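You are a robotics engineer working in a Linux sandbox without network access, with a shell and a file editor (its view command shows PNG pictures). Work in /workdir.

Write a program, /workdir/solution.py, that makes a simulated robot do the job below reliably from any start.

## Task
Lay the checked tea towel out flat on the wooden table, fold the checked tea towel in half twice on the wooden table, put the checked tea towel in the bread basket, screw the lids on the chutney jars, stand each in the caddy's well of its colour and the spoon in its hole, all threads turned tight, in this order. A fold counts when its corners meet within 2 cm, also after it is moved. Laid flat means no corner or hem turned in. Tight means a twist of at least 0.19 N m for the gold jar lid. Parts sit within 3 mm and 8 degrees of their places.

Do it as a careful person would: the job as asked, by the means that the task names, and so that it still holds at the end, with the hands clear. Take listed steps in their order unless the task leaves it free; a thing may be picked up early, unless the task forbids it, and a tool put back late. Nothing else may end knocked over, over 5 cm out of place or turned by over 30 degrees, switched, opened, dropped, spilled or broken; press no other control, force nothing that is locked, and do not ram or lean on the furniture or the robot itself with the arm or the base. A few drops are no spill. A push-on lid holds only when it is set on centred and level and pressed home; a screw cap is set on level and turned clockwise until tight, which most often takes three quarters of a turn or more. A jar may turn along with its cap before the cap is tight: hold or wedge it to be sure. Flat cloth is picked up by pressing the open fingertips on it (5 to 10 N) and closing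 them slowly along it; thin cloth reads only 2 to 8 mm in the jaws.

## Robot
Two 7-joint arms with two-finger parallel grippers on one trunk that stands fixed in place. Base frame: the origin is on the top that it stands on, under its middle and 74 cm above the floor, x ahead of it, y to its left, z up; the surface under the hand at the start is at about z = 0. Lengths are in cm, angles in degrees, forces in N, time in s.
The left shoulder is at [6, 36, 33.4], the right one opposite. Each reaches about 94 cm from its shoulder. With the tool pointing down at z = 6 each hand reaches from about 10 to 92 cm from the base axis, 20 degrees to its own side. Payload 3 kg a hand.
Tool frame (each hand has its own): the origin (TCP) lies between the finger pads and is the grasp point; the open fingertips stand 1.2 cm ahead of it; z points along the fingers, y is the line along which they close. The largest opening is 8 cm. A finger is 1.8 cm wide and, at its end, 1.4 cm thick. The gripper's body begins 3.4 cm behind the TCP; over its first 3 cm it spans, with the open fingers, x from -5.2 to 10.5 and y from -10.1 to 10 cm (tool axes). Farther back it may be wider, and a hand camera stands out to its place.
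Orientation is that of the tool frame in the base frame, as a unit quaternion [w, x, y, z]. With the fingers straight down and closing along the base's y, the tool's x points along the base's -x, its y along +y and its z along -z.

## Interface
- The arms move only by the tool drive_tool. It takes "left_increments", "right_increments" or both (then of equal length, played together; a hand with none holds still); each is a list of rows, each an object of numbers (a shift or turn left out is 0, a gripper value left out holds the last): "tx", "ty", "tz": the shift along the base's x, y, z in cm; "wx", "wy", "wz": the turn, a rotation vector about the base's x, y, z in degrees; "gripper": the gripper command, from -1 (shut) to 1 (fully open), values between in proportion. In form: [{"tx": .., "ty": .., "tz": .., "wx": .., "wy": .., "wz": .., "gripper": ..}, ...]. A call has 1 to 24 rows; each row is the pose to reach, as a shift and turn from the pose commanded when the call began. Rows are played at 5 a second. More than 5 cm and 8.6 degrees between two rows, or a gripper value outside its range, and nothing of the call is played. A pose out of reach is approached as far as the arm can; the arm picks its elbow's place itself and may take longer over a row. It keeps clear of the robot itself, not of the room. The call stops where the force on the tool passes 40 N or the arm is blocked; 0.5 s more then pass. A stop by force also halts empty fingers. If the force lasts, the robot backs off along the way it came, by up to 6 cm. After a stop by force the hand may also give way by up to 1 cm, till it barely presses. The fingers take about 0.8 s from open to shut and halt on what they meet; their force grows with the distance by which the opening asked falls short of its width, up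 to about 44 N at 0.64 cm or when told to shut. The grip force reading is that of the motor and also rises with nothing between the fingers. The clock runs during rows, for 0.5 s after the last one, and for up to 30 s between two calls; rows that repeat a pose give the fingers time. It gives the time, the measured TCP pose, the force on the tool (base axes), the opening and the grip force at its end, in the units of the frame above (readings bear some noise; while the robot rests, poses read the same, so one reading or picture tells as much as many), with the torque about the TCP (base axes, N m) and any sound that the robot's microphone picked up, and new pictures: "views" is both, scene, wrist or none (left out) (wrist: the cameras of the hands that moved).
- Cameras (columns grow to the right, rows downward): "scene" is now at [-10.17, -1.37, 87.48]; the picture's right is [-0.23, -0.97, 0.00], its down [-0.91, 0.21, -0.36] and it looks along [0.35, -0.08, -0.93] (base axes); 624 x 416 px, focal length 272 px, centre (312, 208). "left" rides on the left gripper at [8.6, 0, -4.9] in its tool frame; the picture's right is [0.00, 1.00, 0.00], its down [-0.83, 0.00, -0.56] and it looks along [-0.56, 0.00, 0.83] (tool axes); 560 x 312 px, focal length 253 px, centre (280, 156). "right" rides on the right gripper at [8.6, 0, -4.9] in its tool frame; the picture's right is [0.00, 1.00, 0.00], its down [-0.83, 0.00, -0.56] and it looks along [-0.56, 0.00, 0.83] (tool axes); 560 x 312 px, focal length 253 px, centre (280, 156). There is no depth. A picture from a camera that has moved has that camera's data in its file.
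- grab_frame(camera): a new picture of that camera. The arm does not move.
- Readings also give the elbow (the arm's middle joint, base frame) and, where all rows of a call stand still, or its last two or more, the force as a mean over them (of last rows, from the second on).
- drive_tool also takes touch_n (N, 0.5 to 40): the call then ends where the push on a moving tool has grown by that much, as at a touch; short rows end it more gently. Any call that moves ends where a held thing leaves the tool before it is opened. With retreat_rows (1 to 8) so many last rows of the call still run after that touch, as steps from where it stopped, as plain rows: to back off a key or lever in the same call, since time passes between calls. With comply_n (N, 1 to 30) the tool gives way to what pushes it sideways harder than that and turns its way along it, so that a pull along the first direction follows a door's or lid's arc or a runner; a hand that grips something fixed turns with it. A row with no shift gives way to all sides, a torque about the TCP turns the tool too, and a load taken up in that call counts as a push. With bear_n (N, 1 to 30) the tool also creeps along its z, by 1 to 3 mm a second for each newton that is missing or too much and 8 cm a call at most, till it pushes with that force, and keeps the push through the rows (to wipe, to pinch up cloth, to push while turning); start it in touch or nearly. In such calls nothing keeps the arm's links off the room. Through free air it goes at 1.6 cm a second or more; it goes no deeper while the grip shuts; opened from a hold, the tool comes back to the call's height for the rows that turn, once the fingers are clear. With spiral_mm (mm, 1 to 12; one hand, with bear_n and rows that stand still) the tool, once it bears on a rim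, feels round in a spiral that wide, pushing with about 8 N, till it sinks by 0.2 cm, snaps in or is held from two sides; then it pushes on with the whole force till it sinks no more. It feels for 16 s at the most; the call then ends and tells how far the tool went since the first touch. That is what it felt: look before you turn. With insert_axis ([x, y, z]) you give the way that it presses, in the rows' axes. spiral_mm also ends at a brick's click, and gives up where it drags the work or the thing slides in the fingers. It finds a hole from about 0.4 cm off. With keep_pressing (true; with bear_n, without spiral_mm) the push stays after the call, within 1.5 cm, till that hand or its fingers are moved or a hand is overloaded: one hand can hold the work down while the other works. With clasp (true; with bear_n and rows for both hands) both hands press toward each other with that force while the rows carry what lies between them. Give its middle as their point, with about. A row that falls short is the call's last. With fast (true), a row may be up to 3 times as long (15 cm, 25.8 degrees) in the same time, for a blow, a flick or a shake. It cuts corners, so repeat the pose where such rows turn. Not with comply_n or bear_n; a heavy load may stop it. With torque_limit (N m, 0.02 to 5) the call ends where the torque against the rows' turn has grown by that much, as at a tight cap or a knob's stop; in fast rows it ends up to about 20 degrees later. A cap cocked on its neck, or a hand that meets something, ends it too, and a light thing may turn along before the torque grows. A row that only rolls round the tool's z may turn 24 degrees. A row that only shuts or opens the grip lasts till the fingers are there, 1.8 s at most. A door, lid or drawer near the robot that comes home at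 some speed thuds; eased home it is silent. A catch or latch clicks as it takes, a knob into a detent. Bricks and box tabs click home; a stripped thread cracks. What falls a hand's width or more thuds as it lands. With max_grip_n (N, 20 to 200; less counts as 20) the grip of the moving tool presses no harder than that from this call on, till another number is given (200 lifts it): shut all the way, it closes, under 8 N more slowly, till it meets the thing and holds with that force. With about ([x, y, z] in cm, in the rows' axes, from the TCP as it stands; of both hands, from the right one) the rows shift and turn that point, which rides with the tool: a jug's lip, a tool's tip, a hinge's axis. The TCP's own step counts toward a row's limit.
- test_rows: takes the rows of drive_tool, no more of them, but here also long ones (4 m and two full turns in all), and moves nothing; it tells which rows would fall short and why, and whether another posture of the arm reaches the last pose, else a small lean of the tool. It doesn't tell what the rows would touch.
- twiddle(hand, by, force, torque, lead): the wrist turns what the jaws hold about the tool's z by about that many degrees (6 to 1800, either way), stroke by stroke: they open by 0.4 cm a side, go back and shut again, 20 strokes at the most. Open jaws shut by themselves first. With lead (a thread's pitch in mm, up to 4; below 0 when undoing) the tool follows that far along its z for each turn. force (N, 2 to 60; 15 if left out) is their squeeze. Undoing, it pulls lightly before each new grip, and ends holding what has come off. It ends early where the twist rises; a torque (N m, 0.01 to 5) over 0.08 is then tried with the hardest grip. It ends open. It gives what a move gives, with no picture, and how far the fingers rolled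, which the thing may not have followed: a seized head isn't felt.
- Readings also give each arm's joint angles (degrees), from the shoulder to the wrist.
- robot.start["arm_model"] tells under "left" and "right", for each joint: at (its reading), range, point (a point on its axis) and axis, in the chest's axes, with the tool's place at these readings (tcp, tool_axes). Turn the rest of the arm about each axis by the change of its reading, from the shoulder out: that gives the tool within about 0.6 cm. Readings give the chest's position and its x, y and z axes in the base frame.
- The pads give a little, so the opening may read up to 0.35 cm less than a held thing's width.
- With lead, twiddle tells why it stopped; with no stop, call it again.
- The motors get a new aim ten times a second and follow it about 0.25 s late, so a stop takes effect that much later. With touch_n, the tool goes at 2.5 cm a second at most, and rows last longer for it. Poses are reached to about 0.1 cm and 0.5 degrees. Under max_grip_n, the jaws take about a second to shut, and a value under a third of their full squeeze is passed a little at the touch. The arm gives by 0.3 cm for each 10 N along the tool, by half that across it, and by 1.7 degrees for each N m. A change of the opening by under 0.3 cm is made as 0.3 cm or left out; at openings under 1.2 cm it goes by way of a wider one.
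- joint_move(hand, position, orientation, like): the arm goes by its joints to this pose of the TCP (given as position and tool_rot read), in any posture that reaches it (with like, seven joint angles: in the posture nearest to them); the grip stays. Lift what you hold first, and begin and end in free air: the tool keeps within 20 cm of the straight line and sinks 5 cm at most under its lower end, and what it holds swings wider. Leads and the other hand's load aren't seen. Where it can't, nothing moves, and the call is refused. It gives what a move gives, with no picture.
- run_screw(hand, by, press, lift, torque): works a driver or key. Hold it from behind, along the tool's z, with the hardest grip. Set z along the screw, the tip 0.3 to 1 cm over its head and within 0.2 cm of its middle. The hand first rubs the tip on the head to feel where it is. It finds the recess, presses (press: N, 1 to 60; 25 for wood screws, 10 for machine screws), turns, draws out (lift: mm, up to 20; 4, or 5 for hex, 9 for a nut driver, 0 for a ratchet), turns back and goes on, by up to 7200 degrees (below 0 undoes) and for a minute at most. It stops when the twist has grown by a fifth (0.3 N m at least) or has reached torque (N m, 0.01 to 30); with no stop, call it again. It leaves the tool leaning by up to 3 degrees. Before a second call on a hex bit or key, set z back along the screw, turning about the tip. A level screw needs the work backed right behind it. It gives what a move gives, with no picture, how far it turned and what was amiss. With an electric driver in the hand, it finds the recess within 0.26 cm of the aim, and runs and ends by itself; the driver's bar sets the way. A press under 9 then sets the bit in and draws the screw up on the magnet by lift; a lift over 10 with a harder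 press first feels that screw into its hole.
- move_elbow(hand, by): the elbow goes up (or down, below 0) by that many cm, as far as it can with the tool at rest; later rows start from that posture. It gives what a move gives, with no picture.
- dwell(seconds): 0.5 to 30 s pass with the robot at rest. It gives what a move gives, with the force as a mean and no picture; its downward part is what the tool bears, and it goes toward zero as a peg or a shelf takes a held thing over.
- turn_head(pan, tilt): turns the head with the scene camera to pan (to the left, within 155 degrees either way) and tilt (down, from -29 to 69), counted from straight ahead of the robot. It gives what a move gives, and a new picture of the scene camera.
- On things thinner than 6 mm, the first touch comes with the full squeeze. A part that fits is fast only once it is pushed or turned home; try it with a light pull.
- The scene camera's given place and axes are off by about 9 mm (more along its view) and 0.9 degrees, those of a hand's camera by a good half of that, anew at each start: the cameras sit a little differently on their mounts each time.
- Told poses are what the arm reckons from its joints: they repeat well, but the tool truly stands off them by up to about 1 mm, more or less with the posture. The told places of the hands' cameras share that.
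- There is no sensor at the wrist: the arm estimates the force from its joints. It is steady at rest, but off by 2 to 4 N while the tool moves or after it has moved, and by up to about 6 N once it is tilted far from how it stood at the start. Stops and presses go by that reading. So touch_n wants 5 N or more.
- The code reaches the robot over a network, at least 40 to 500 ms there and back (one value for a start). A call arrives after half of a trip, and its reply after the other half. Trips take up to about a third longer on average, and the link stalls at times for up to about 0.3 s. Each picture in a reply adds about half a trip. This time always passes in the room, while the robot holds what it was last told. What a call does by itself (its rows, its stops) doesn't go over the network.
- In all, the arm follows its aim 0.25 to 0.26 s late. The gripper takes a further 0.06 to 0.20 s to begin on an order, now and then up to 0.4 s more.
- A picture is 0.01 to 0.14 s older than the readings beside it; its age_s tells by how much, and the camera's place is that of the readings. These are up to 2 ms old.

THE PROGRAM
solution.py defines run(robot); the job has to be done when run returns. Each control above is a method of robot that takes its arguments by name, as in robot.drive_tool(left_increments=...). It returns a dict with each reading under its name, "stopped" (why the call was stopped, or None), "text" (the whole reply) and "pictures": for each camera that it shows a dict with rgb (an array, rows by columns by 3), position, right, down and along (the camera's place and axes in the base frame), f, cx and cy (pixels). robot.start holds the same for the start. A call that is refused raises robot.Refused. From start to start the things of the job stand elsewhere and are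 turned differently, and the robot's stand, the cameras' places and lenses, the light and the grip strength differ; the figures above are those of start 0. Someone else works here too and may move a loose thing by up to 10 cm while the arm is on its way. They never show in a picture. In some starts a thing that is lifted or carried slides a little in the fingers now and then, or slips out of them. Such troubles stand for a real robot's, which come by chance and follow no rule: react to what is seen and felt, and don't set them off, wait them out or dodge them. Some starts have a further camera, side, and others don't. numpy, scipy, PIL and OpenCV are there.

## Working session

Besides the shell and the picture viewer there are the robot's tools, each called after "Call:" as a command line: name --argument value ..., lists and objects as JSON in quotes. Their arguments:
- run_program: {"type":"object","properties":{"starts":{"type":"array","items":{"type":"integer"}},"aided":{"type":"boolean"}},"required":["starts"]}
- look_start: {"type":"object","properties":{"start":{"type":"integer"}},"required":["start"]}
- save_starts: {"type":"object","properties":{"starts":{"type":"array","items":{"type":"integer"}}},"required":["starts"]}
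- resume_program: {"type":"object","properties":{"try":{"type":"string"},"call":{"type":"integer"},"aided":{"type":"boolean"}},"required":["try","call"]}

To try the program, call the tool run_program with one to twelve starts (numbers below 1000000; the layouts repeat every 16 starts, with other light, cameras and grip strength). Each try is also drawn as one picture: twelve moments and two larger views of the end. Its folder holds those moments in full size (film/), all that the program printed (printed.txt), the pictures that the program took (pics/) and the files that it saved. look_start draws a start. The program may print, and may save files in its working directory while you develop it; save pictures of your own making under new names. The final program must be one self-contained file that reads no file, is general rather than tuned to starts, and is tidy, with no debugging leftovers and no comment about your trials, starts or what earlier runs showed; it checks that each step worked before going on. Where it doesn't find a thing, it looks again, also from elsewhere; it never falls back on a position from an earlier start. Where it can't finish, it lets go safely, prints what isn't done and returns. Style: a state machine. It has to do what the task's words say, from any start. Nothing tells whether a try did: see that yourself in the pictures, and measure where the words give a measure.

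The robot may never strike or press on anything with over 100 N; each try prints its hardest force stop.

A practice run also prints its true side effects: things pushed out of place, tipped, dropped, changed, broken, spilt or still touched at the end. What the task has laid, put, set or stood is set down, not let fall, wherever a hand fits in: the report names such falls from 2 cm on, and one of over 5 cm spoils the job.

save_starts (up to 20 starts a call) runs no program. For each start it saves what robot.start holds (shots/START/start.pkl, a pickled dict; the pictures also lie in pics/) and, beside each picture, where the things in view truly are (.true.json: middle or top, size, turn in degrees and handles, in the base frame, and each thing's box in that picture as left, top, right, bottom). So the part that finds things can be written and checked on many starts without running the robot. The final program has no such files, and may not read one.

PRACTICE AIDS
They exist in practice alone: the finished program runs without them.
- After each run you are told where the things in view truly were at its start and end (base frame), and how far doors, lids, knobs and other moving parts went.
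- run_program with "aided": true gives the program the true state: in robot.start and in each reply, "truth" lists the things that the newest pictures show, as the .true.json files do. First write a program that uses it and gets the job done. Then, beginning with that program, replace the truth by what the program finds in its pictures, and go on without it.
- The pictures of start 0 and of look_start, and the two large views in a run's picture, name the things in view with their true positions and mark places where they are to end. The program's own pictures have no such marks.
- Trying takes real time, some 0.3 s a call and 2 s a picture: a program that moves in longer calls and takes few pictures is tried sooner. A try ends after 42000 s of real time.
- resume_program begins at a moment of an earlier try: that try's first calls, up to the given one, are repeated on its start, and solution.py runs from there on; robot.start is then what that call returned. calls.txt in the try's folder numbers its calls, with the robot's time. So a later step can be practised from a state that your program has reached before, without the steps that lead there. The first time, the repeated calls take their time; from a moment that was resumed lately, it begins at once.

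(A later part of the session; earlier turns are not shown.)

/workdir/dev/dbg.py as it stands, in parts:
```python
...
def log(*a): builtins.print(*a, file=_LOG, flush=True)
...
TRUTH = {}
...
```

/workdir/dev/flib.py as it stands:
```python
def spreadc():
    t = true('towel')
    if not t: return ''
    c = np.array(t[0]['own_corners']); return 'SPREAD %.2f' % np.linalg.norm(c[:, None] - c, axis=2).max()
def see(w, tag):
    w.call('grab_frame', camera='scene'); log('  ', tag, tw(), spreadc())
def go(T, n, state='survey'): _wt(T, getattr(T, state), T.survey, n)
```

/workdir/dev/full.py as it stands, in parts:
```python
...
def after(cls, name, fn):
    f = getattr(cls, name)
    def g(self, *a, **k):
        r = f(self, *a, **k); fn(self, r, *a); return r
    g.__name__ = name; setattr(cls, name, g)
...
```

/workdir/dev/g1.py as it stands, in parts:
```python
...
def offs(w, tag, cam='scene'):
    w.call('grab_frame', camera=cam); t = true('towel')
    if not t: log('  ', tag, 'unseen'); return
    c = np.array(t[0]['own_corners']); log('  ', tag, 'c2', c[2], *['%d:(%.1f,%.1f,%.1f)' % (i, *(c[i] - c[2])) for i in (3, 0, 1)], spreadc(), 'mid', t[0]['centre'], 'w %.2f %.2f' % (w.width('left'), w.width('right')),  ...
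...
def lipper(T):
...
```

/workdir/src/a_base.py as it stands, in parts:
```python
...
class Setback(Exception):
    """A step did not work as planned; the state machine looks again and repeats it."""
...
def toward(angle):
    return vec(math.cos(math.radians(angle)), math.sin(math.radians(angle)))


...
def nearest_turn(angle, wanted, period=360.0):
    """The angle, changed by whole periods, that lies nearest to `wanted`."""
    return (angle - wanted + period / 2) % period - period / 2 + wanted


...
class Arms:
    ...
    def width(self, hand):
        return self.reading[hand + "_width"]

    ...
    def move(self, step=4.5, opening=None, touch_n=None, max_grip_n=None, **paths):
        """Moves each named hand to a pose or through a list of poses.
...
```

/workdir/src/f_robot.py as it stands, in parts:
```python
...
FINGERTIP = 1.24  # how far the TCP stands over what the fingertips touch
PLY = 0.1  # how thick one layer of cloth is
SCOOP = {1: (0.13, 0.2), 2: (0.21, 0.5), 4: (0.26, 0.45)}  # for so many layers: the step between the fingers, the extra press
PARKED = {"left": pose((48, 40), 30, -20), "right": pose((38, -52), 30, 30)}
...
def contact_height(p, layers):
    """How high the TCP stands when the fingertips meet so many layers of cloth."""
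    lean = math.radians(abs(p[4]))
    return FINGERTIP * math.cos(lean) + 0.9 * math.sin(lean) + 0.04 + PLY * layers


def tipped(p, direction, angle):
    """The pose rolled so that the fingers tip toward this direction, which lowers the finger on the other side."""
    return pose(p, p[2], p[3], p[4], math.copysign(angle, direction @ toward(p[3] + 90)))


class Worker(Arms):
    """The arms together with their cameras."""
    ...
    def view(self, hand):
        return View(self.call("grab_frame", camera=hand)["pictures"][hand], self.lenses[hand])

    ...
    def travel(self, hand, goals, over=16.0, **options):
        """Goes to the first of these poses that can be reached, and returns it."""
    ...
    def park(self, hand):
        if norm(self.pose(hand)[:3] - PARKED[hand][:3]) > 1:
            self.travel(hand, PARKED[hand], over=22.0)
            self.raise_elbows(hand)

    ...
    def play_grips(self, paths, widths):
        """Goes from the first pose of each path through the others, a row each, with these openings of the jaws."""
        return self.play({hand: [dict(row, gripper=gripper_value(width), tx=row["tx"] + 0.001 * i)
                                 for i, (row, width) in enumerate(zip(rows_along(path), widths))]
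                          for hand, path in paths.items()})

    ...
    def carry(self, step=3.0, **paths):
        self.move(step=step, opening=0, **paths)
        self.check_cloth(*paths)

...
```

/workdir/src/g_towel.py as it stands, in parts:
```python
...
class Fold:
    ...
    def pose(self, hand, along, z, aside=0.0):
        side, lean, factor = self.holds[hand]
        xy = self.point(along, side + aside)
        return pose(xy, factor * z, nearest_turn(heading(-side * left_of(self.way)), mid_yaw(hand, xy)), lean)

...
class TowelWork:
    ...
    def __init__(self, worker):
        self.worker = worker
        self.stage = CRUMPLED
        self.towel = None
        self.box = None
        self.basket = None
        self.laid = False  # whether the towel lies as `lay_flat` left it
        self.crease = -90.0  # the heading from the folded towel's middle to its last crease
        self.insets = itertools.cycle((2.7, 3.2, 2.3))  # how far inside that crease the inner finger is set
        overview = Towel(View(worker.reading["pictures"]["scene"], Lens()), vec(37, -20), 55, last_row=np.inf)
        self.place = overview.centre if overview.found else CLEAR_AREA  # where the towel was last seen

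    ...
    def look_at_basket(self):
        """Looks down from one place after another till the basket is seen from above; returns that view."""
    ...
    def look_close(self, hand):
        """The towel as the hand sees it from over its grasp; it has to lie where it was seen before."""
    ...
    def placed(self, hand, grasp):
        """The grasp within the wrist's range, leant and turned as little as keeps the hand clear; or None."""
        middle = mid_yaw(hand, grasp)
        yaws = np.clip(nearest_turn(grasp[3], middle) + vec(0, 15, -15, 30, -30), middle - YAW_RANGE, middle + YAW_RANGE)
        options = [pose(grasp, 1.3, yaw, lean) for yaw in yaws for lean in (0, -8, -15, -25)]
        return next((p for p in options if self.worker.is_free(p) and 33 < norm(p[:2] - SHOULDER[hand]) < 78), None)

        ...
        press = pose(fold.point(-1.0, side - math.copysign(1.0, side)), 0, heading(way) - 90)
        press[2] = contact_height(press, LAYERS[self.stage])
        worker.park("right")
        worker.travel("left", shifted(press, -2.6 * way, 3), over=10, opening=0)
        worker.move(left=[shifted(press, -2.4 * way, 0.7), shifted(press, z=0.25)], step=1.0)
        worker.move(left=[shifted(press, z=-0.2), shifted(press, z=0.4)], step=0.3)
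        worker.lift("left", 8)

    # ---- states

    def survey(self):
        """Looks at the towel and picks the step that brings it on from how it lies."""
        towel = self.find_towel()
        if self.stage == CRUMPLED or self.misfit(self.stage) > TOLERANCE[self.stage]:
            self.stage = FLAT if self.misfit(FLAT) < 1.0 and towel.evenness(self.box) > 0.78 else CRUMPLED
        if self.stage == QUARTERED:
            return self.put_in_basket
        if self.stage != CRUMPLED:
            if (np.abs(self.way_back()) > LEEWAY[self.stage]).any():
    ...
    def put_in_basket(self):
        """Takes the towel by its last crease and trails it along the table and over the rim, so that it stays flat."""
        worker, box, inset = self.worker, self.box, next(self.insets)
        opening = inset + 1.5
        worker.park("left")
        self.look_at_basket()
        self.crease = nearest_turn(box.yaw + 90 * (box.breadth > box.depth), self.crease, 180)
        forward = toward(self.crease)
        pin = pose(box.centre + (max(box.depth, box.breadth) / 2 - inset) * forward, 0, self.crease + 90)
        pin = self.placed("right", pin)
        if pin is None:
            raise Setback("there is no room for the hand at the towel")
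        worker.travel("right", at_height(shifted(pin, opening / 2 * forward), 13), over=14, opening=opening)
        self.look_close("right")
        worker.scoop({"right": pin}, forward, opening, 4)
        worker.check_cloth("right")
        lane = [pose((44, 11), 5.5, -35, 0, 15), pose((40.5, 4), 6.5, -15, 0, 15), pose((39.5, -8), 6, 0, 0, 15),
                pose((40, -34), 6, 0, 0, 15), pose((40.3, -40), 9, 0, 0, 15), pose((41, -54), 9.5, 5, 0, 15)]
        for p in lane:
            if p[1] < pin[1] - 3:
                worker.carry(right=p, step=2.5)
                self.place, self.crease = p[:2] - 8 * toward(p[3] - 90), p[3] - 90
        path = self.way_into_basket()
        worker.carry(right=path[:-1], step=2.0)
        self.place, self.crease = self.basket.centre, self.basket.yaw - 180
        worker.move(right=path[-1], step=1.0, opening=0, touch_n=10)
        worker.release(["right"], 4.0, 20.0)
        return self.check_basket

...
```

```bash
cd /workdir; cat dev/g1.py | tail -80; cat dev/r5.py dev/full.py dev/build.sh; cat dev/resume.txt
```

```text
TABLE_EDGE = 50.4
def offs(w, tag, cam='scene'):
    w.call('grab_frame', camera=cam); t = true('towel')
    if not t: log('  ', tag, 'unseen'); return
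    c = np.array(t[0]['own_corners']); log('  ', tag, 'c2', c[2], *['%d:(%.1f,%.1f,%.1f)' % (i, *(c[i] - c[2])) for i in (3, 0, 1)], spreadc(), 'mid', t[0]['centre'], 'w %.2f %.2f' % (w.width('left'), w.width('right')), 'call', NCALL[0])
def s1(T):
    w = T.worker; T.find_towel(); T.misfit(QUARTERED); box = T.box; offs(w, 'start')
    end = box.point(0, box.breadth / 2)
    T.slide(end - 5.0 * box.left, vec(0, TABLE_EDGE + 3.0 - end[1]), 4); offs(w, 'slid', 'left')
    T.look('left', CLEAR_AREA, 47)
    for yaw in (0, -180):
        for roll in (45, 60, 75):
            for x in (48, 54, 58):
                s = -1 if yaw == 0 else 1
                log(yaw, roll, x, w.reaches('left', [pose((x, 50), 20, yaw), pose((x, 58), 12, yaw, 0, s * roll), pose((x, 58), 3, yaw, 0, s * roll), pose((x, 51.5), .5, yaw, 0, s * roll)]))
def s2(T):
    w = T.worker
    for p in (pose((52, 48), 25, -90, -45), pose((52, 56), 15, -90, 10), pose((42, 56), 15, -90, 10)):
        w.move(left=p); w.view('left')
def s3(T, x=51.5):
    w = T.worker
    g = pose((x, TABLE_EDGE + 1.6), 0.9, 0, 0, -60)
    w.move(left=[pose((x, 50), 20, 0), shifted(g, (0, 7), 10), shifted(g, (0, 5), 0.5)], opening=6.5); offs(w, 'before', 'left')
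    w.move(left=shifted(g, z=-0.3), step=1.0, touch_n=8); offs(w, 'in', 'left')
    w.play_grips({'left': [w.pose('left')] + [shifted(g, z=-0.3 * k) for k in (1, .8, .6, .4, .2, 0, 0, 0, 0)]}, [5.5, 4.5, 3.5, 2.6, 1.8, 1.1, .4, 0, 0]); offs(w, 'shut', 'left'); log(w.force('left'))
    w.carry(left=[pose((x, 52), 4, 0, 0, -48), pose((x, 50), 10, 0, 0, -28), pose((x, 45), 16.5, 0, 0, -10), pose((x, 41), 22, 0)], step=2.0); offs(w, 'hang', 'left')
    w.travel('right', pose((x, 20), 12, 90, 50), over=14, opening=8); offs(w, 'seen', 'right')
    w.carry(left=pose((x, 41), 22, -90)); offs(w, 'side', 'right')
def lipper(T):
    w = T.worker; T.find_towel(); T.misfit(QUARTERED); box = T.box; w.park('left'); offs(w, 'start')
    f = -box.left; e = box.point(0, -box.breadth / 2); yaw = box.yaw; log('edge', e, yaw)
    def at(s, h, width, roll):
        r = math.radians(roll)
        return tipped(pose(e - (s + width / 2 * math.cos(r) - FINGERTIP * math.sin(r)) * f, h + FINGERTIP * math.cos(r) + (width / 2 + 1.4 * (roll > 0)) * math.sin(r), yaw), -f * np.sign(roll + 1e-6), abs(roll))
    def go(steps, tag):
        w.play_grips({'right': [w.pose('right')] + [at(*s) for s in steps]}, [s[2] for s in steps]); offs(w, tag + ' F%.0f' % w.force('right')[2], 'right')
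    return w, at, go
def t1(T):
    w, at, go = lipper(T)
    w.travel('right', at(-1.5, 3, 8, 6), over=14, opening=8)
    go([(-1.5, h, 8, 6) for h in (1.5, .7, .3, .1, .03)], 'down')
    go([(s, .03, 6.5 - s, 6) for s in (-.9, -.3, .2, .6, .6)], 'push')
    go([(s, h, 6.5 - s, 6) for s, h in ((.95, .3), (1.3, .8), (1.65, 1.3))], 'rise')
    go([(s, h, 6.5 - s, 6) for s, h in ((2.2, 1.6), (2.8, 1.7), (3.3, 1.7))], 'over')
    go([(s, h, 6.5 - s, 6) for s, h in ((2, 1.7), (0, 1.7), (-1, 1.7))], 'back')
def run(robot):
    hooks(); globals()['instrument'] = lambda *a: None
    w, J, T, spec = restore(robot)
    try: exec(' '.join(spec) or '_wt(T, T.survey, T.survey, 8)')
    except Setback as e: log("SETBACK", e)
    log('end call', NCALL[0])
_run, _wt = run, work_through
def hook(cls, name, after=None):
    f = getattr(cls, name)
    def g(self, *a, **k):
        if name == 'survey' and time.time() - _T0 > LIMIT[0] * 60 and self.stage == CRUMPLED or time.time() - _T0 > LIMIT[1] * 60: raise SystemExit
        if name == 'take_spoon' and not LIMIT[2]: raise SystemExit
        log(name, getattr(self, 'colour', ''), self.worker.reading['time_s'], 'call', NCALL[0])
        try: r = f(self, *a, **k)
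        except Setback as e: log('SETBACK', e); raise
        if after: after(self)
        return r
    g.__name__ = name; setattr(cls, name, g)
def after(cls, name, fn):
    f = getattr(cls, name)
    def g(self, *a, **k):
        r = f(self, *a, **k); fn(self, r, *a); return r
    g.__name__ = name; setattr(cls, name, g)
def hooks():
    instrument(None, None)
    for n in 'survey hang_from_corner stretch_diagonal spread_from_edge spread_from_side lay_flat smooth bring_back fold_once fold_again recover fetch'.split():
        if hasattr(TowelWork, n): hook(TowelWork, n)
    hook(TowelWork, 'put_in_basket'); hook(TowelWork, 'check_basket', lambda T: log('   BASKET', T.basket.centre, T.basket.yaw, tw(), spreadc()))
    for n in 'take_spoon cap_jar screw_lid reseat_lid stand_jar stand_spoon check_result recover'.split(): hook(JarWork, n)
    after(Worker, 'scoop', lambda w, r, pins, *a: (log('   scoop', *['%s %s w%.2f' % (h[0], pins[h][:2], w.width(h)) for h in pins]), [w.view(h) for h in pins if VIEWS and len(pins) == 1]))
    _wo, _pg = TowelWork.wipe_open, Worker.play_grips
    def wo(T, fold, flap, layers):
        w = T.worker
        def pg(w, *a):
            r = _pg(w, *a)
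            if 'out of reach' in w.reading['text']: log('   SHORT', w.reading['text'].split('\n')[-1][:150])
            if TRUTH and VIEWS: [w.view(h) for h in HANDS]; rel(fold, 'step')
            return r
        if TRUTH: w.call('grab_frame', camera='scene'); rel(fold, 'low flap %.2f' % flap)
        Worker.play_grips = pg
        try: _wo(T, fold, flap, layers)
        finally: Worker.play_grips = _pg
        if TRUTH: w.call('grab_frame', camera='scene'); rel(fold, 'wiped')
        LAST[:] = [fold]
    TowelWork.wipe_open = wo
    after(TowelWork, 'press_corner', lambda T, r, f, s: (T.worker.call('grab_frame', camera='scene'), rel(f, 'pressed')) if TRUTH else 0)
    after(TowelWork, 'left_lying', lambda T, r, h, f: log('   left_lying', h, r) if r else 0)
    after(TowelWork, 'far_edge', lambda T, r, g, *a: log('   far_edge', g, r[0] - g, '%.1f' % heading(r[1])))
    after(Worker, 'press_down', lambda w, r, t, o: log('   press', *['%s F%.1f dz%.2f r%.2f' % (h[0], w.force(h)[2], w.pose(h)[2] - t[h][2], w.pose(h)[5] - t[h][5]) for h in t]))
    _g = Worker.grip
    def grip(self, h, o, **k):
        _g(self, h, o, **k)
        if o == 0: log('   grip', h, self.width(h))
    Worker.grip = grip
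    _fb = find_basket
    def fb(view, near, reach):
        r = _fb(view, near, reach); t = [x for x in true('basket') if 'centre' in x]
        log('   basket', r and (r.centre, r.yaw), t and (t[0]['centre'][:2], t[0]['yaw'] + 90)); return r
    globals()['find_basket'] = fb
def rel(fold, tag):
    t = true('towel')
    if not t: return
    c = np.array(t[0]['own_corners']); E = np.array([fold.way, left_of(fold.way)]).T; q = (c[:, :2] - fold.origin) @ E
    log('  ', tag, *['%d:(%.1f,%.1f|%.1f)' % (i, *q[i], c[i, 2]) for i in range(4)], spreadc() if abs(fold.way[1]) > .7 else '')
LAST = []
VIEWS = False
LIMIT = (25, 60, True)
def work_through(work, state, *a):
    if isinstance(work, TowelWork):
        w = work.worker; log('MOUNTS', [l.mount.tolist() for l in w.lenses.values()]); log('WOOD', [l.wood.tolist() for l in w.lenses.values()]); log('POSTS', np.array(w.posts).tolist())
    return _wt(work, state, *a)
def run(robot):
    hooks()
    import traceback, sys; sys.stdout = _LOG
    try: _run(robot)
    except SystemExit: pass
    except Exception: log(traceback.format_exc()); builtins.print('CRASH', file=sys.__stdout__)
    finally:
        log('end call', NCALL[0], round(time.time() - _T0)); pickle.dump(TRUTH.get('all'), open('truth.pkl', 'wb'))
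#!/bin/bash
cd /workdir; cat src/[a-y]_*.py dev/dbg.py "$@" > solution.py; python3 -m py_compile solution.py && (python3 -m pyflakes solution.py 2>/dev/null | head)
135_start29 3 1 245 t1(T)
```

```bash
cd /workdir; cat dev/dbg.py dev/clib.py | head -90; grep -n "def " dev/flib.py; sed -n '/def restore/,/^def /p' dev/flib.py; sed -n '/def go/,/^def /p' dev/flib.py; ls runs | tail -30
```

```text
# ---- dev only
import builtins, time, json, pickle
_LOG = open('log.txt', 'a')
def log(*a): builtins.print(*a, file=_LOG, flush=True)
np.set_printoptions(precision=2, suppress=True, linewidth=200)
TRUTH = {}
_T0 = time.time()
_call = Arms.call
def _traced(self, name, **kw):
    out = _call(self, name, **kw)
    if out.get('truth'): TRUTH['now'] = out['truth']; TRUTH.setdefault('all', []).append((out.get('time_s'), out['truth']))
    if out.get('stopped') and 'as was asked' not in out['stopped']: log('  STOP', out['time_s'], out['stopped'][:140])
    return out
Arms.call = _traced
def true(name):
    return [t for t in TRUTH.get('now', []) if name in t['name']]
def st(a, h, tag):
    L = a.reading; log(tag, 't', L['time_s'], a.pose(h), 'F', L[h + '_ft_force'], 'Tz', L[h + '_torque'][2], 'w', L[h + '_width'], 'g', L[h + '_gripper_force'], 'j', [round(x) for x in L[h + '_joint angles']])
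def variant():
    f = '/workdir/dev/variant.txt'; k = int(open(f).read()); open(f, 'w').write(str(k + 1)); log('variant', k); return k
NCALL = [0]
def _count(robot_call):
    def f(self, *a, **k):
        NCALL[0] += 1; return robot_call(self, *a, **k)
    return f
Arms.call = _count(Arms.call); Arms.reaches = _count(Arms.reaches)
CADDIES = [[22.1, 2.3], [23.9, 1.7], [20.5, 4.9], [20.5, 2.7], [23.6, 2.9], [19.7, 2.0], [20.6, 4.2], [18.1, 4.0], [23.3, 1.8], [20.8, 2.0], [24.1, 3.7], [23.4, 5.2], [22.7, 3.1], [21.2, 2.3], [21.1, 2.8], [20.0, 4.3]]
def layout():
    c = next(t['centre'][:2] for _, T in TRUTH['all'] for t in T if 'caddy' in t['name'])
    return int(np.linalg.norm(np.array(CADDIES) - c, axis=1).argmin())
_reaches = Arms.reaches; NFAIL = {}
def reaches(self, hand, path):
    t = self.robot.test_rows; box = []
    class R:
        def test_rows(_, **k): box.append(t(**k)); return box[0]
    rb, self.robot = self.robot, R()
    try: r = _reaches(self, hand, path)
    finally: self.robot = rb
    key = self.reading['time_s']; NFAIL[key] = NFAIL.get(key, 0) + (not r)
    if not r and NFAIL[key] < 3: log('    noreach', hand[0], self.pose(hand).round(), '->', np.atleast_2d(path)[-1].round(), [round(x) for x in self.reading[hand + '_joint angles']], box[0][hand + ' hand would fall short'][:130])
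    return r
Arms.reaches = reaches
MOUNTS = {}
def tw():
    t = true('towel'); return '' if not t else 'open %.2f top %.1f ' % (t[0]['lies_open'], t[0]['top_z']) + str(t[0]['own_corners']).replace(' ', '')
def instrument(w, T):
    _look = TowelWork.look
    def look(self, hand, xy, *a, **k):
        r = _look(self, hand, xy, *a, **k); s = ''
        if r.found:
            b, st = r.rectangle(); s = '%s %.1fx%.1f y%.1f s%.2f e%.2f' % (b.centre, b.depth, b.breadth, b.yaw, st, r.evenness(b) if min(b.depth, b.breadth) > 8 else 0) + ' ' + ' '.join('(%.1f,%.1f|%.2f)' % (*c.xy, c.likeness) for c in r.corners(.6))
        log('   look', hand[0], r.found and r.whole, s, '\n        ', tw(), spreadc() if self.stage > 2 else ''); return r
    TowelWork.look = look
    _p = Worker.pinch
    def pinch(self, g, *a, **k):
        try: return _p(self, g, *a, **k)
        finally: log('   pinch', *['%s %s w%.2f' % (h[0], g[h][[0, 1, 3]], self.width(h)) for h in g])
    Worker.pinch = pinch
    _t = TowelWork.tauten
    def taut(self, l):
        r = _t(self, l); log('   taut %.1f' % r, self.worker.force('left')); return r
    TowelWork.tauten = taut
def machine(w, T, state, limit=14, stop=()):
    n = 0
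    while state and n < limit and state.__name__ not in stop:
        n += 1; log(state.__name__, w.reading['time_s'], 'call', NCALL[0])
        try: state = state()
        except Setback as e:
            log('SETBACK', e)
            try: T.recover()
            except Setback as e: log('SETBACK in recover', e)
            state = T.survey
    log('end', w.reading['time_s'], 'call', NCALL[0], round(time.time() - _T0))
    pickle.dump(TRUTH.get('all'), open('truth.pkl', 'wb'))
def restore(robot):
    """dev/resume.txt: one line per resume, 'rundir stage laid state stop1,stop2'"""
    spec = open('/workdir/dev/resume.txt').read().split('\n')[variant()].split(); log(spec)
    w = Worker(robot); w.reading = dict(w.reading); w.reading['pictures'] = pickle.load(open('/workdir/shots/0/start.pkl', 'rb'))['pictures']
    J = JarWork(w); T = TowelWork(w); instrument(w, T)
    for line in open('/workdir/runs/%s/log.txt' % spec[0]):
        k, _, v = line.partition(' ')
        if k in ('MOUNTS', 'WOOD', 'POSTS'): log(line.strip()); v = eval(v)
        if k == 'MOUNTS':
            for l, m in zip(w.lenses.values(), v): l.mount = np.array(m)
        if k == 'WOOD':
            for l, m in zip(w.lenses.values(), v): l.wood = np.array(m)
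        if k == 'POSTS': w.posts = [tuple(p) for p in v]
    T.place = CLEAR_AREA; T.stage = int(spec[1]); T.laid = bool(int(spec[2])); NCALL[0] = int(spec[3])
1:def spreadc():
5:def see(w, tag):
7:def go(T, n, state='survey'): _wt(T, getattr(T, state), T.survey, n)
def go(T, n, state='survey'): _wt(T, getattr(T, state), T.survey, n)
134_start21
135_start22
135_start23
135_start24
135_start25
135_start26
135_start27
135_start28
135_start29
135_start30
135_start33
136_start16
136_start17
136_start18
136_start19
136_start20
136_start21
136_start22
136_start23
136_start24
137_start16
137_start17
137_start18
137_start19
137_start20
137_start21
138_start29
139_start29
140_start29
141_start29
```

```bash
cd /workdir && cat runs/141_start29/log.txt | cut -c1-220 | tail -12; ls runs/141_start29/pics | tail -20; cat dev/m2.py; cat dev/flib.py
```

```text
WOOD [[0.3411707878112793, 0.3737163543701172], [0.3593740463256836, 0.3617897033691406]]
POSTS [[30.971743601765567, 23.936917388168244, 5.0, 2.7], [30.971743601765567, 23.936917388168244, 2.7, 5.7], [23.264854164373098, 22.361754117551538, 5.0, 2.7], [23.264854164373098, 22.361754117551538, 2.7, 5.7]]
   look l True [51.96 25.37] 16.1x20.4 y3.1 s0.64 e0.67 (61.0,16.0|0.87) (44.3,14.7|0.87) (43.7,35.3|0.87) 
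         open 0.26 top 2.3 [[59.2,35.8,0.5],[58.2,34.9,1.9],[59.0,35.1,0.1],[59.7,35.2,0.5]] SPREAD 2.07
   start c2 [59.  35.1  0.1] 3:(0.7,0.1,0.4) 0:(0.2,0.7,0.4) 1:(-0.8,-0.2,1.8) SPREAD 2.07 mid [52.4, 25.7, 0.4] w 0.00 2.71 call 252
edge [52.51 15.16] 3.121062801774956
   down F2 c2 [59.  35.1  0.1] 3:(0.7,0.1,0.4) 0:(0.2,0.7,0.4) 1:(-0.8,-0.2,1.8) SPREAD 2.07 mid [52.4, 25.7, 0.4] w 0.00 8.00 call 257
   push F-0 c2 [59.  35.1  0.1] 3:(0.7,0.1,0.4) 0:(0.2,0.7,0.4) 1:(-0.8,-0.2,1.8) SPREAD 2.07 mid [52.4, 25.7, 0.4] w 0.00 5.92 call 259
   rise F-2 c2 [59.  35.1  0.1] 3:(0.7,0.1,0.4) 0:(0.2,0.7,0.4) 1:(-0.8,-0.2,1.8) SPREAD 2.07 mid [52.4, 25.8, 0.5] w 0.00 4.83 call 261
   over F-1 c2 [59.  35.1  0.1] 3:(0.7,0.1,0.4) 0:(0.2,0.8,0.4) 1:(-0.8,-0.2,1.8) SPREAD 2.07 mid [52.4, 26.0, 0.6] w 0.00 3.23 call 263
   back F-0 c2 [59.  35.1  0.1] 3:(0.7,0.1,0.4) 0:(0.2,0.7,0.4) 1:(-0.8,-0.2,1.8) SPREAD 2.07 mid [52.4, 25.7, 0.4] w 0.00 7.52 call 265
end call 265
284_left.json
284_left.png
287_left.json
287_left.png
291_scene.json
291_scene.png
296_right.json
296_right.png
298_right.json
298_right.png
300_right.json
300_right.png
302_right.json
302_right.png
304_right.json
304_right.png
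import sys,cv2,numpy as np,glob
sys.path.insert(0,'/workdir/dev'); from data import grid
cols,scale=int(sys.argv[1]),float(sys.argv[2]); ims=[];lab=[]
for a in sys.argv[3:]:
    d,sel=a.split(':'); fs=sorted(glob.glob('/workdir/runs/%s*/pics/*.png'%d),key=lambda f:int(f.split('/')[-1].split('_')[0]))
    fs=[f for f in fs if not f.split('/')[-1].startswith('000') and 'scene' not in f]
    for s in sel.split(','):
        f=fs[int(s[1:])] if s[0]=='#' else [f for f in fs if int(f.split('/')[-1].split('_')[0])==int(s)][0]
        ims.append(cv2.resize(cv2.imread(f),None,fx=scale,fy=scale,interpolation=cv2.INTER_AREA)[...,::-1]); lab.append(d+' '+f.split('/')[-1][:-4])
grid(ims,cols,'/tmp/m.png',lab)
def spreadc():
    t = true('towel')
    if not t: return ''
    c = np.array(t[0]['own_corners']); return 'SPREAD %.2f' % np.linalg.norm(c[:, None] - c, axis=2).max()
def see(w, tag):
    w.call('grab_frame', camera='scene'); log('  ', tag, tw(), spreadc())
def go(T, n, state='survey'): _wt(T, getattr(T, state), T.survey, n)
```

```bash
cd /workdir && python3 dev/m2.py 2 1.0 141_start29:296,298,300,302
```

```text
(no output)
```

View /tmp/m.png

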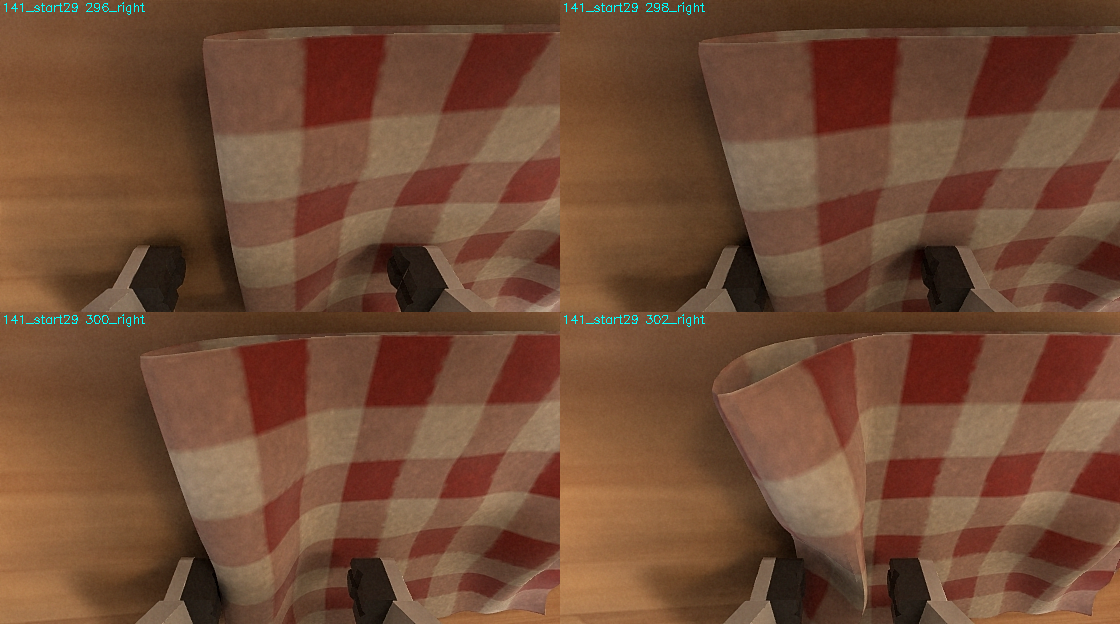

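```bash
cd /workdir && python3 - <<'E'
s=open('src/g_towel.py').read()
old=s[s.index("        worker, box, inset = self.worker, self.box, next(self.insets)"):s.index("        lane = [pose((44, 11)")]
new='''        worker, box = self.worker, self.box
        worker.park("left")
        self.look_at_basket()
        self.crease = nearest_turn(box.yaw + 90 * (box.breadth > box.depth), self.crease, 180)
        middle = box.centre + max(box.depth, box.breadth) / 2 * toward(self.crease)
        self.take_crease(middle)
'''
s=s.replace(old,new).replace("if p[1] < pin[1] - 3:","if p[1] < middle[1] - 1:")
s=s.replace('''        self.insets = itertools.cycle((2.7, 3.2, 2.3))  # how far inside that crease the inner finger is set
''','')
s=s.replace('''    # ---- states

    def survey''','''    def take_crease(self, middle):
        """Turns the folded towel's crease up with one finger and grips it, so that no layer slides on another.

        A step gives that finger's place inside the crease, its height over the table and the jaws' opening.
        """
        worker, inward, roll = self.worker, -toward(self.crease), 6.0
        grasp, slope = self.placed("right", pose(middle, 0, self.crease + 90)), math.sin(math.radians(roll))
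        if grasp is None:
            raise Setback("there is no room for the hand at the towel")

        def at(along, up, width):
            z = contact_height(grasp, 0) + up + (width / 2 + 1.4) * slope
            return tipped(pose(middle + (along + width / 2 - FINGERTIP * slope) * inward, z, *grasp[3:]), inward, roll)

        worker.travel("right", at(-1.5, 11, 8.0), over=14, opening=8.0)
        self.look_close("right")
        worker.move(right=at(-1.5, 2.5, 8.0), step=3.0)
        push = [(-1.5, up) for up in (1.3, 0.6, 0.25, 0.05)] + [(along, -0.02) for along in (-1.5, -0.9, -0.3, 0.2, 0.6, 0.6)]
        rise = [(0.95, 0.25), (1.3, 0.75), (1.65, 1.25), (2.1, 1.45)]
        steps = [(along, up, 6.5 - along) for along, up in push + rise]
        steps += [(2.4, 1.4, 3.4), (2.6, 1.25, 2.4), (2.7, 1.1, 1.5), (2.8, 1.0, 0.7)] + [(3.0, 1.0, 0.0)] * 3
        worker.play_grips({"right": [worker.pose("right")] + [at(*step) for step in steps]}, [step[2] for step in steps])
        worker.carry(right=pose(worker.pose("right")[:2] - inward, 3.5, *grasp[3:]), step=1.5)

    # ---- states

    def survey''')
open('src/g_towel.py','w').write(s)
s=open('src/f_robot.py').read()
s=s.replace("2: (0.21, 0.5), 4: (0.26, 0.45)}","2: (0.21, 0.5)}")
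open('src/f_robot.py','w').write(s)
s=open('dev/full.py').read()
s=s.replace("    _g = Worker.grip\n","""    after(TowelWork, 'take_crease', lambda T, r, *a: (T.worker.view('right'), log('   crease w%.2f' % T.worker.width('right'), spreadc())) if TRUTH else 0)
    _g = Worker.grip\n""")
open('dev/full.py','w').write(s)
E
echo "135_start29 3 1 245 go(T,3)" > dev/resume.txt; echo 0 > dev/variant.txt; dev/build.sh dev/clib.py dev/flib.py dev/g1.py src/z_main.py dev/full.py dev/r5.py
```

```text
(no output)
```

Call:
resume_program --try "135_start29" --call 245 --aided true

```text
start 29: the program ran to its end; ended at 443 s after 31 calls; force stops 0; side effects: none; picture: runs/142_start29/film.png
truly, at the start (base frame, cm): checked tea towel middle [22.6, -24.2, 1.8], its own corners [[19.6, -16.6, 0.1], [14.1, -22.2, 2.0], [29.0, -35.4, 0.3], [36.9, -20.6, 0.1]], 31% lying open; wooden table top [36.9, -26.2, 0.0], turned -90.0 degrees; bread basket top [20.9, -58.8, 0.5], turned -92.0 degrees; wooden caddy middle [21.2, 2.3, 1.2], turned -99.0 degrees; cilantro chutney jar middle [30.9, 23.8, 3.0], turned -78.0 degrees; tomato chutney jar middle [23.3, 22.2, 3.0], turned -78.0 degrees; chutney spoon middle [20.2, 18.2, 6.3], turned -78.0 degrees; gold jar lid middle [15.7, 20.6, 1.1], turned -78.0 degrees; gold jar lid middle [8.0, 18.9, 1.1], turned -78.0 degrees; leaflet middle [62.4, -24.8, 13.3], turned -96.0 degrees; bread basket middle [20.9, -58.8, 2.0], turned -92.0 degrees
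truly, at the end (base frame, cm): checked tea towel middle [21.0, -59.4, 1.5], its own corners [[31.0, -65.4, 1.7], [28.1, -65.6, 2.6], [31.3, -65.7, 0.6], [31.1, -65.8, 1.6]], 22% lying open; wooden table top [36.9, -26.2, 0.0], turned -90.0 degrees; bread basket top [20.9, -58.8, 0.5], turned -92.0 degrees; wooden caddy middle [21.2, 2.3, 1.2], turned -99.0 degrees; cilantro chutney jar middle [30.9, 23.8, 3.0], turned -78.0 degrees; tomato chutney jar middle [23.3, 22.2, 3.0], turned -78.0 degrees; chutney spoon middle [20.2, 18.2, 6.3], turned -78.0 degrees; gold jar lid middle [15.7, 20.6, 1.1], turned -78.0 degrees; gold jar lid middle [8.0, 18.9, 1.1], turned -78.0 degrees; bread basket middle [20.9, -58.8, 2.0], turned -92.0 degrees
```

```bash
cd /workdir && tail -n +5 runs/142_start29/log.txt | cut -c1-200; ls runs/142_start29/pics | grep png | tail -8; python3 dev/m2.py 2 1.0 142_start29:#-3,#-2,#-1
```

```text
POSTS [[30.971743601765567, 23.936917388168244, 5.0, 2.7], [30.971743601765567, 23.936917388168244, 2.7, 5.7], [23.264854164373098, 22.361754117551538, 5.0, 2.7], [23.264854164373098, 22.3617541175515
survey  394.9 call 245
   look l True [51.96 25.37] 16.1x20.4 y3.1 s0.64 e0.67 (61.0,16.0|0.87) (44.3,14.7|0.87) (43.7,35.3|0.87) 
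         open 0.26 top 2.3 [[59.2,35.8,0.5],[58.2,34.9,1.9],[59.0,35.1,0.1],[59.7,35.2,0.5]] SPREAD 2.07
put_in_basket  396.5 call 248
   basket (array([ 21., -59.]), -1) ([20.9, -58.8], -2.0)
   crease w0.27 SPREAD 2.83
check_basket  438.0 call 273
   basket (array([ 20.75, -58.75]), -1) ([20.9, -58.8], -2.0)
   BASKET [ 20.75 -58.75] -1 open 0.22 top 5.9 [[31.0,-65.4,1.7],[28.1,-65.6,2.6],[31.3,-65.7,0.6],[31.1,-65.8,1.6]] SPREAD 3.77
end call 276
284_left.png
287_left.png
293_right.png
296_right.png
300_right.png
317_right.png
```

View /tmp/m.png

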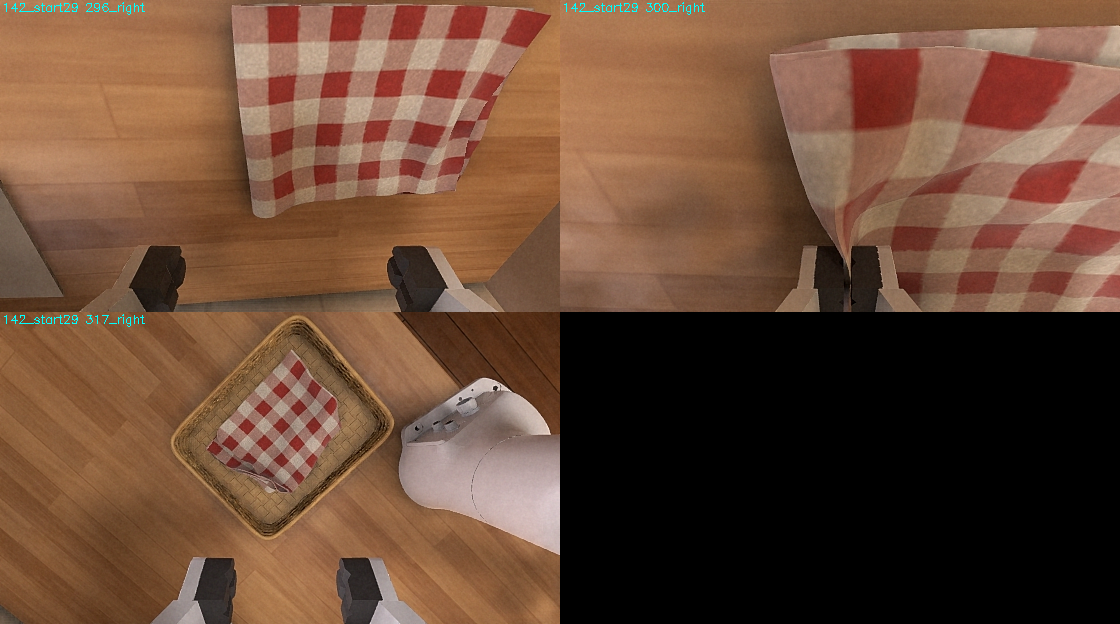

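```bash
cd /workdir; cat >> dev/g1.py <<'E'
def t2(T, o=2.3, i=4.2):
    w, at, go = lipper(T)
    w.travel('right', at(-1.5, 3, 8, 6), over=14, opening=8)
    go([(-1.5, h, 8, 6) for h in (1.5, .7, .3, .1, .03)] + [(s, .03, 6.5 - s, 6) for s in (-.9, -.3, .2, .6, .6)] + [(s, h, 6.5 - s, 6) for s, h in ((.95, .3), (1.3, .8), (1.65, 1.3))] + [(2.0, 1.7, 3.8, 6), (o, 1.9, 2.8, 6), (o, 1.9, i - o, 6)], 'over')
    go([(o, h, i - o, 6) for h in (1.3, .8, .4, .15, 0, -.1)], 'down')
    go([(i - max(x, .5) / 2 - x / 2, -.1 + .12 * (x < 1), x, 6) for x in (1.3, .7, 0, 0, 0)], 'shut')
    p = w.pose('right'); w.carry(right=pose(p[:2] + (0, -1), 3.5, p[3]), step=1.5); offs(w, 'up', 'right')
    w.carry(right=pose((44, 11), 5.5, -35, 0, 15), step=2.5); offs(w, 'l1', 'right')
    w.carry(right=[pose((40.5, 4), 6.5, -15, 0, 15), pose((39.5, -8), 6, 0, 0, 15), pose((40, -30), 6, 0, 0, 15)], step=2.5); offs(w, 'l2', 'right')
E
echo "135_start29 3 1 245 t2(T)" > dev/resume.txt; echo 0 > dev/variant.txt; dev/build.sh dev/clib.py dev/flib.py dev/g1.py src/z_main.py dev/full.py dev/r5.py
```

```text
(no output)
```

Call:
resume_program --try "135_start29" --call 245 --aided true

```text
start 29: the program ran to its end; ended at 425 s after 22 calls; force stops 0; side effects: naan towel is still touched; picture: runs/143_start29/film.png
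truly, at the start (base frame, cm): checked tea towel middle [22.6, -24.2, 1.8], its own corners [[19.6, -16.6, 0.1], [14.1, -22.2, 2.0], [29.0, -35.4, 0.3], [36.9, -20.6, 0.1]], 31% lying open; wooden table top [36.9, -26.2, 0.0], turned -90.0 degrees; bread basket top [20.9, -58.8, 0.5], turned -92.0 degrees; wooden caddy middle [21.2, 2.3, 1.2], turned -99.0 degrees; cilantro chutney jar middle [30.9, 23.8, 3.0], turned -78.0 degrees; tomato chutney jar middle [23.3, 22.2, 3.0], turned -78.0 degrees; chutney spoon middle [20.2, 18.2, 6.3], turned -78.0 degrees; gold jar lid middle [15.7, 20.6, 1.1], turned -78.0 degrees; gold jar lid middle [8.0, 18.9, 1.1], turned -78.0 degrees; leaflet middle [62.4, -24.8, 13.3], turned -96.0 degrees; bread basket middle [20.9, -58.8, 2.0], turned -92.0 degrees
truly, at the end (base frame, cm): checked tea towel middle [39.8, -22.8, 1.5], its own corners [[45.9, -12.5, 0.6], [45.5, -14.4, 1.8], [45.9, -13.2, 0.1], [46.6, -13.1, 0.6]], 23% lying open; wooden table top [36.9, -26.2, 0.0], turned -90.0 degrees; wooden caddy middle [21.2, 2.3, 1.2], turned -99.0 degrees; cilantro chutney jar middle [30.9, 23.8, 3.0], turned -78.0 degrees; tomato chutney jar middle [23.3, 22.2, 3.0], turned -78.0 degrees; chutney spoon middle [20.2, 18.2, 6.3], turned -78.0 degrees; gold jar lid middle [15.7, 20.6, 1.1], turned -78.0 degrees; gold jar lid middle [8.0, 18.9, 1.1], turned -78.0 degrees; leaflet middle [62.4, -24.8, 13.3], turned -96.0 degrees; bread basket middle [20.9, -58.8, 2.0], turned -92.0 degrees
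```

```bash
cd /workdir && tail -n +7 runs/143_start29/log.txt | cut -c1-200; python3 dev/m2.py 2 1.0 143_start29:#-6,#-5,#-4,#-3,#-2,#-1
```

```text
         open 0.26 top 2.3 [[59.2,35.8,0.5],[58.2,34.9,1.9],[59.0,35.1,0.1],[59.7,35.2,0.5]] SPREAD 2.07
   start c2 [59.  35.1  0.1] 3:(0.7,0.1,0.4) 0:(0.2,0.7,0.4) 1:(-0.8,-0.2,1.8) SPREAD 2.07 mid [52.4, 25.7, 0.4] w 0.00 2.71 call 252
edge [52.52 15.16] 3.1260532162149333
   over F-1 c2 [59.  35.1  0.1] 3:(0.7,0.1,0.4) 0:(0.2,0.8,0.4) 1:(-0.8,-0.2,1.8) SPREAD 2.07 mid [52.4, 25.8, 0.6] w 0.00 1.89 call 257
   down F3 c2 [59.  35.1  0.1] 3:(0.7,0.1,0.4) 0:(0.2,0.8,0.4) 1:(-0.8,-0.2,1.8) SPREAD 2.07 mid [52.4, 25.9, 0.4] w 0.00 1.91 call 259
   shut F5 c2 [59.1 35.6  0.1] 3:(0.6,0.1,0.5) 0:(0.1,0.8,0.5) 1:(-0.7,-0.3,1.8) SPREAD 1.95 mid [52.5, 26.4, 0.4] w 0.00 0.38 call 261
   up c2 [59.  35.1  0.1] 3:(0.6,0.1,0.5) 0:(0.0,0.8,0.6) 1:(-0.6,-1.0,1.8) SPREAD 2.24 mid [52.3, 25.7, 0.7] w 0.00 0.36 call 263
   l1 c2 [57.7 22.6  0.1] 3:(0.6,-0.3,0.5) 0:(0.4,0.6,0.5) 1:(-1.0,-0.8,1.7) SPREAD 2.32 mid [47.5, 17.3, 1.4] w 0.00 0.36 call 265
   l2 c2 [ 45.9 -13.2   0.1] 3:(0.7,0.1,0.5) 0:(0.0,0.7,0.5) 1:(-0.4,-1.2,1.7) SPREAD 2.28 mid [39.8, -22.8, 1.5] w 0.00 0.36 call 267
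end call 267
```

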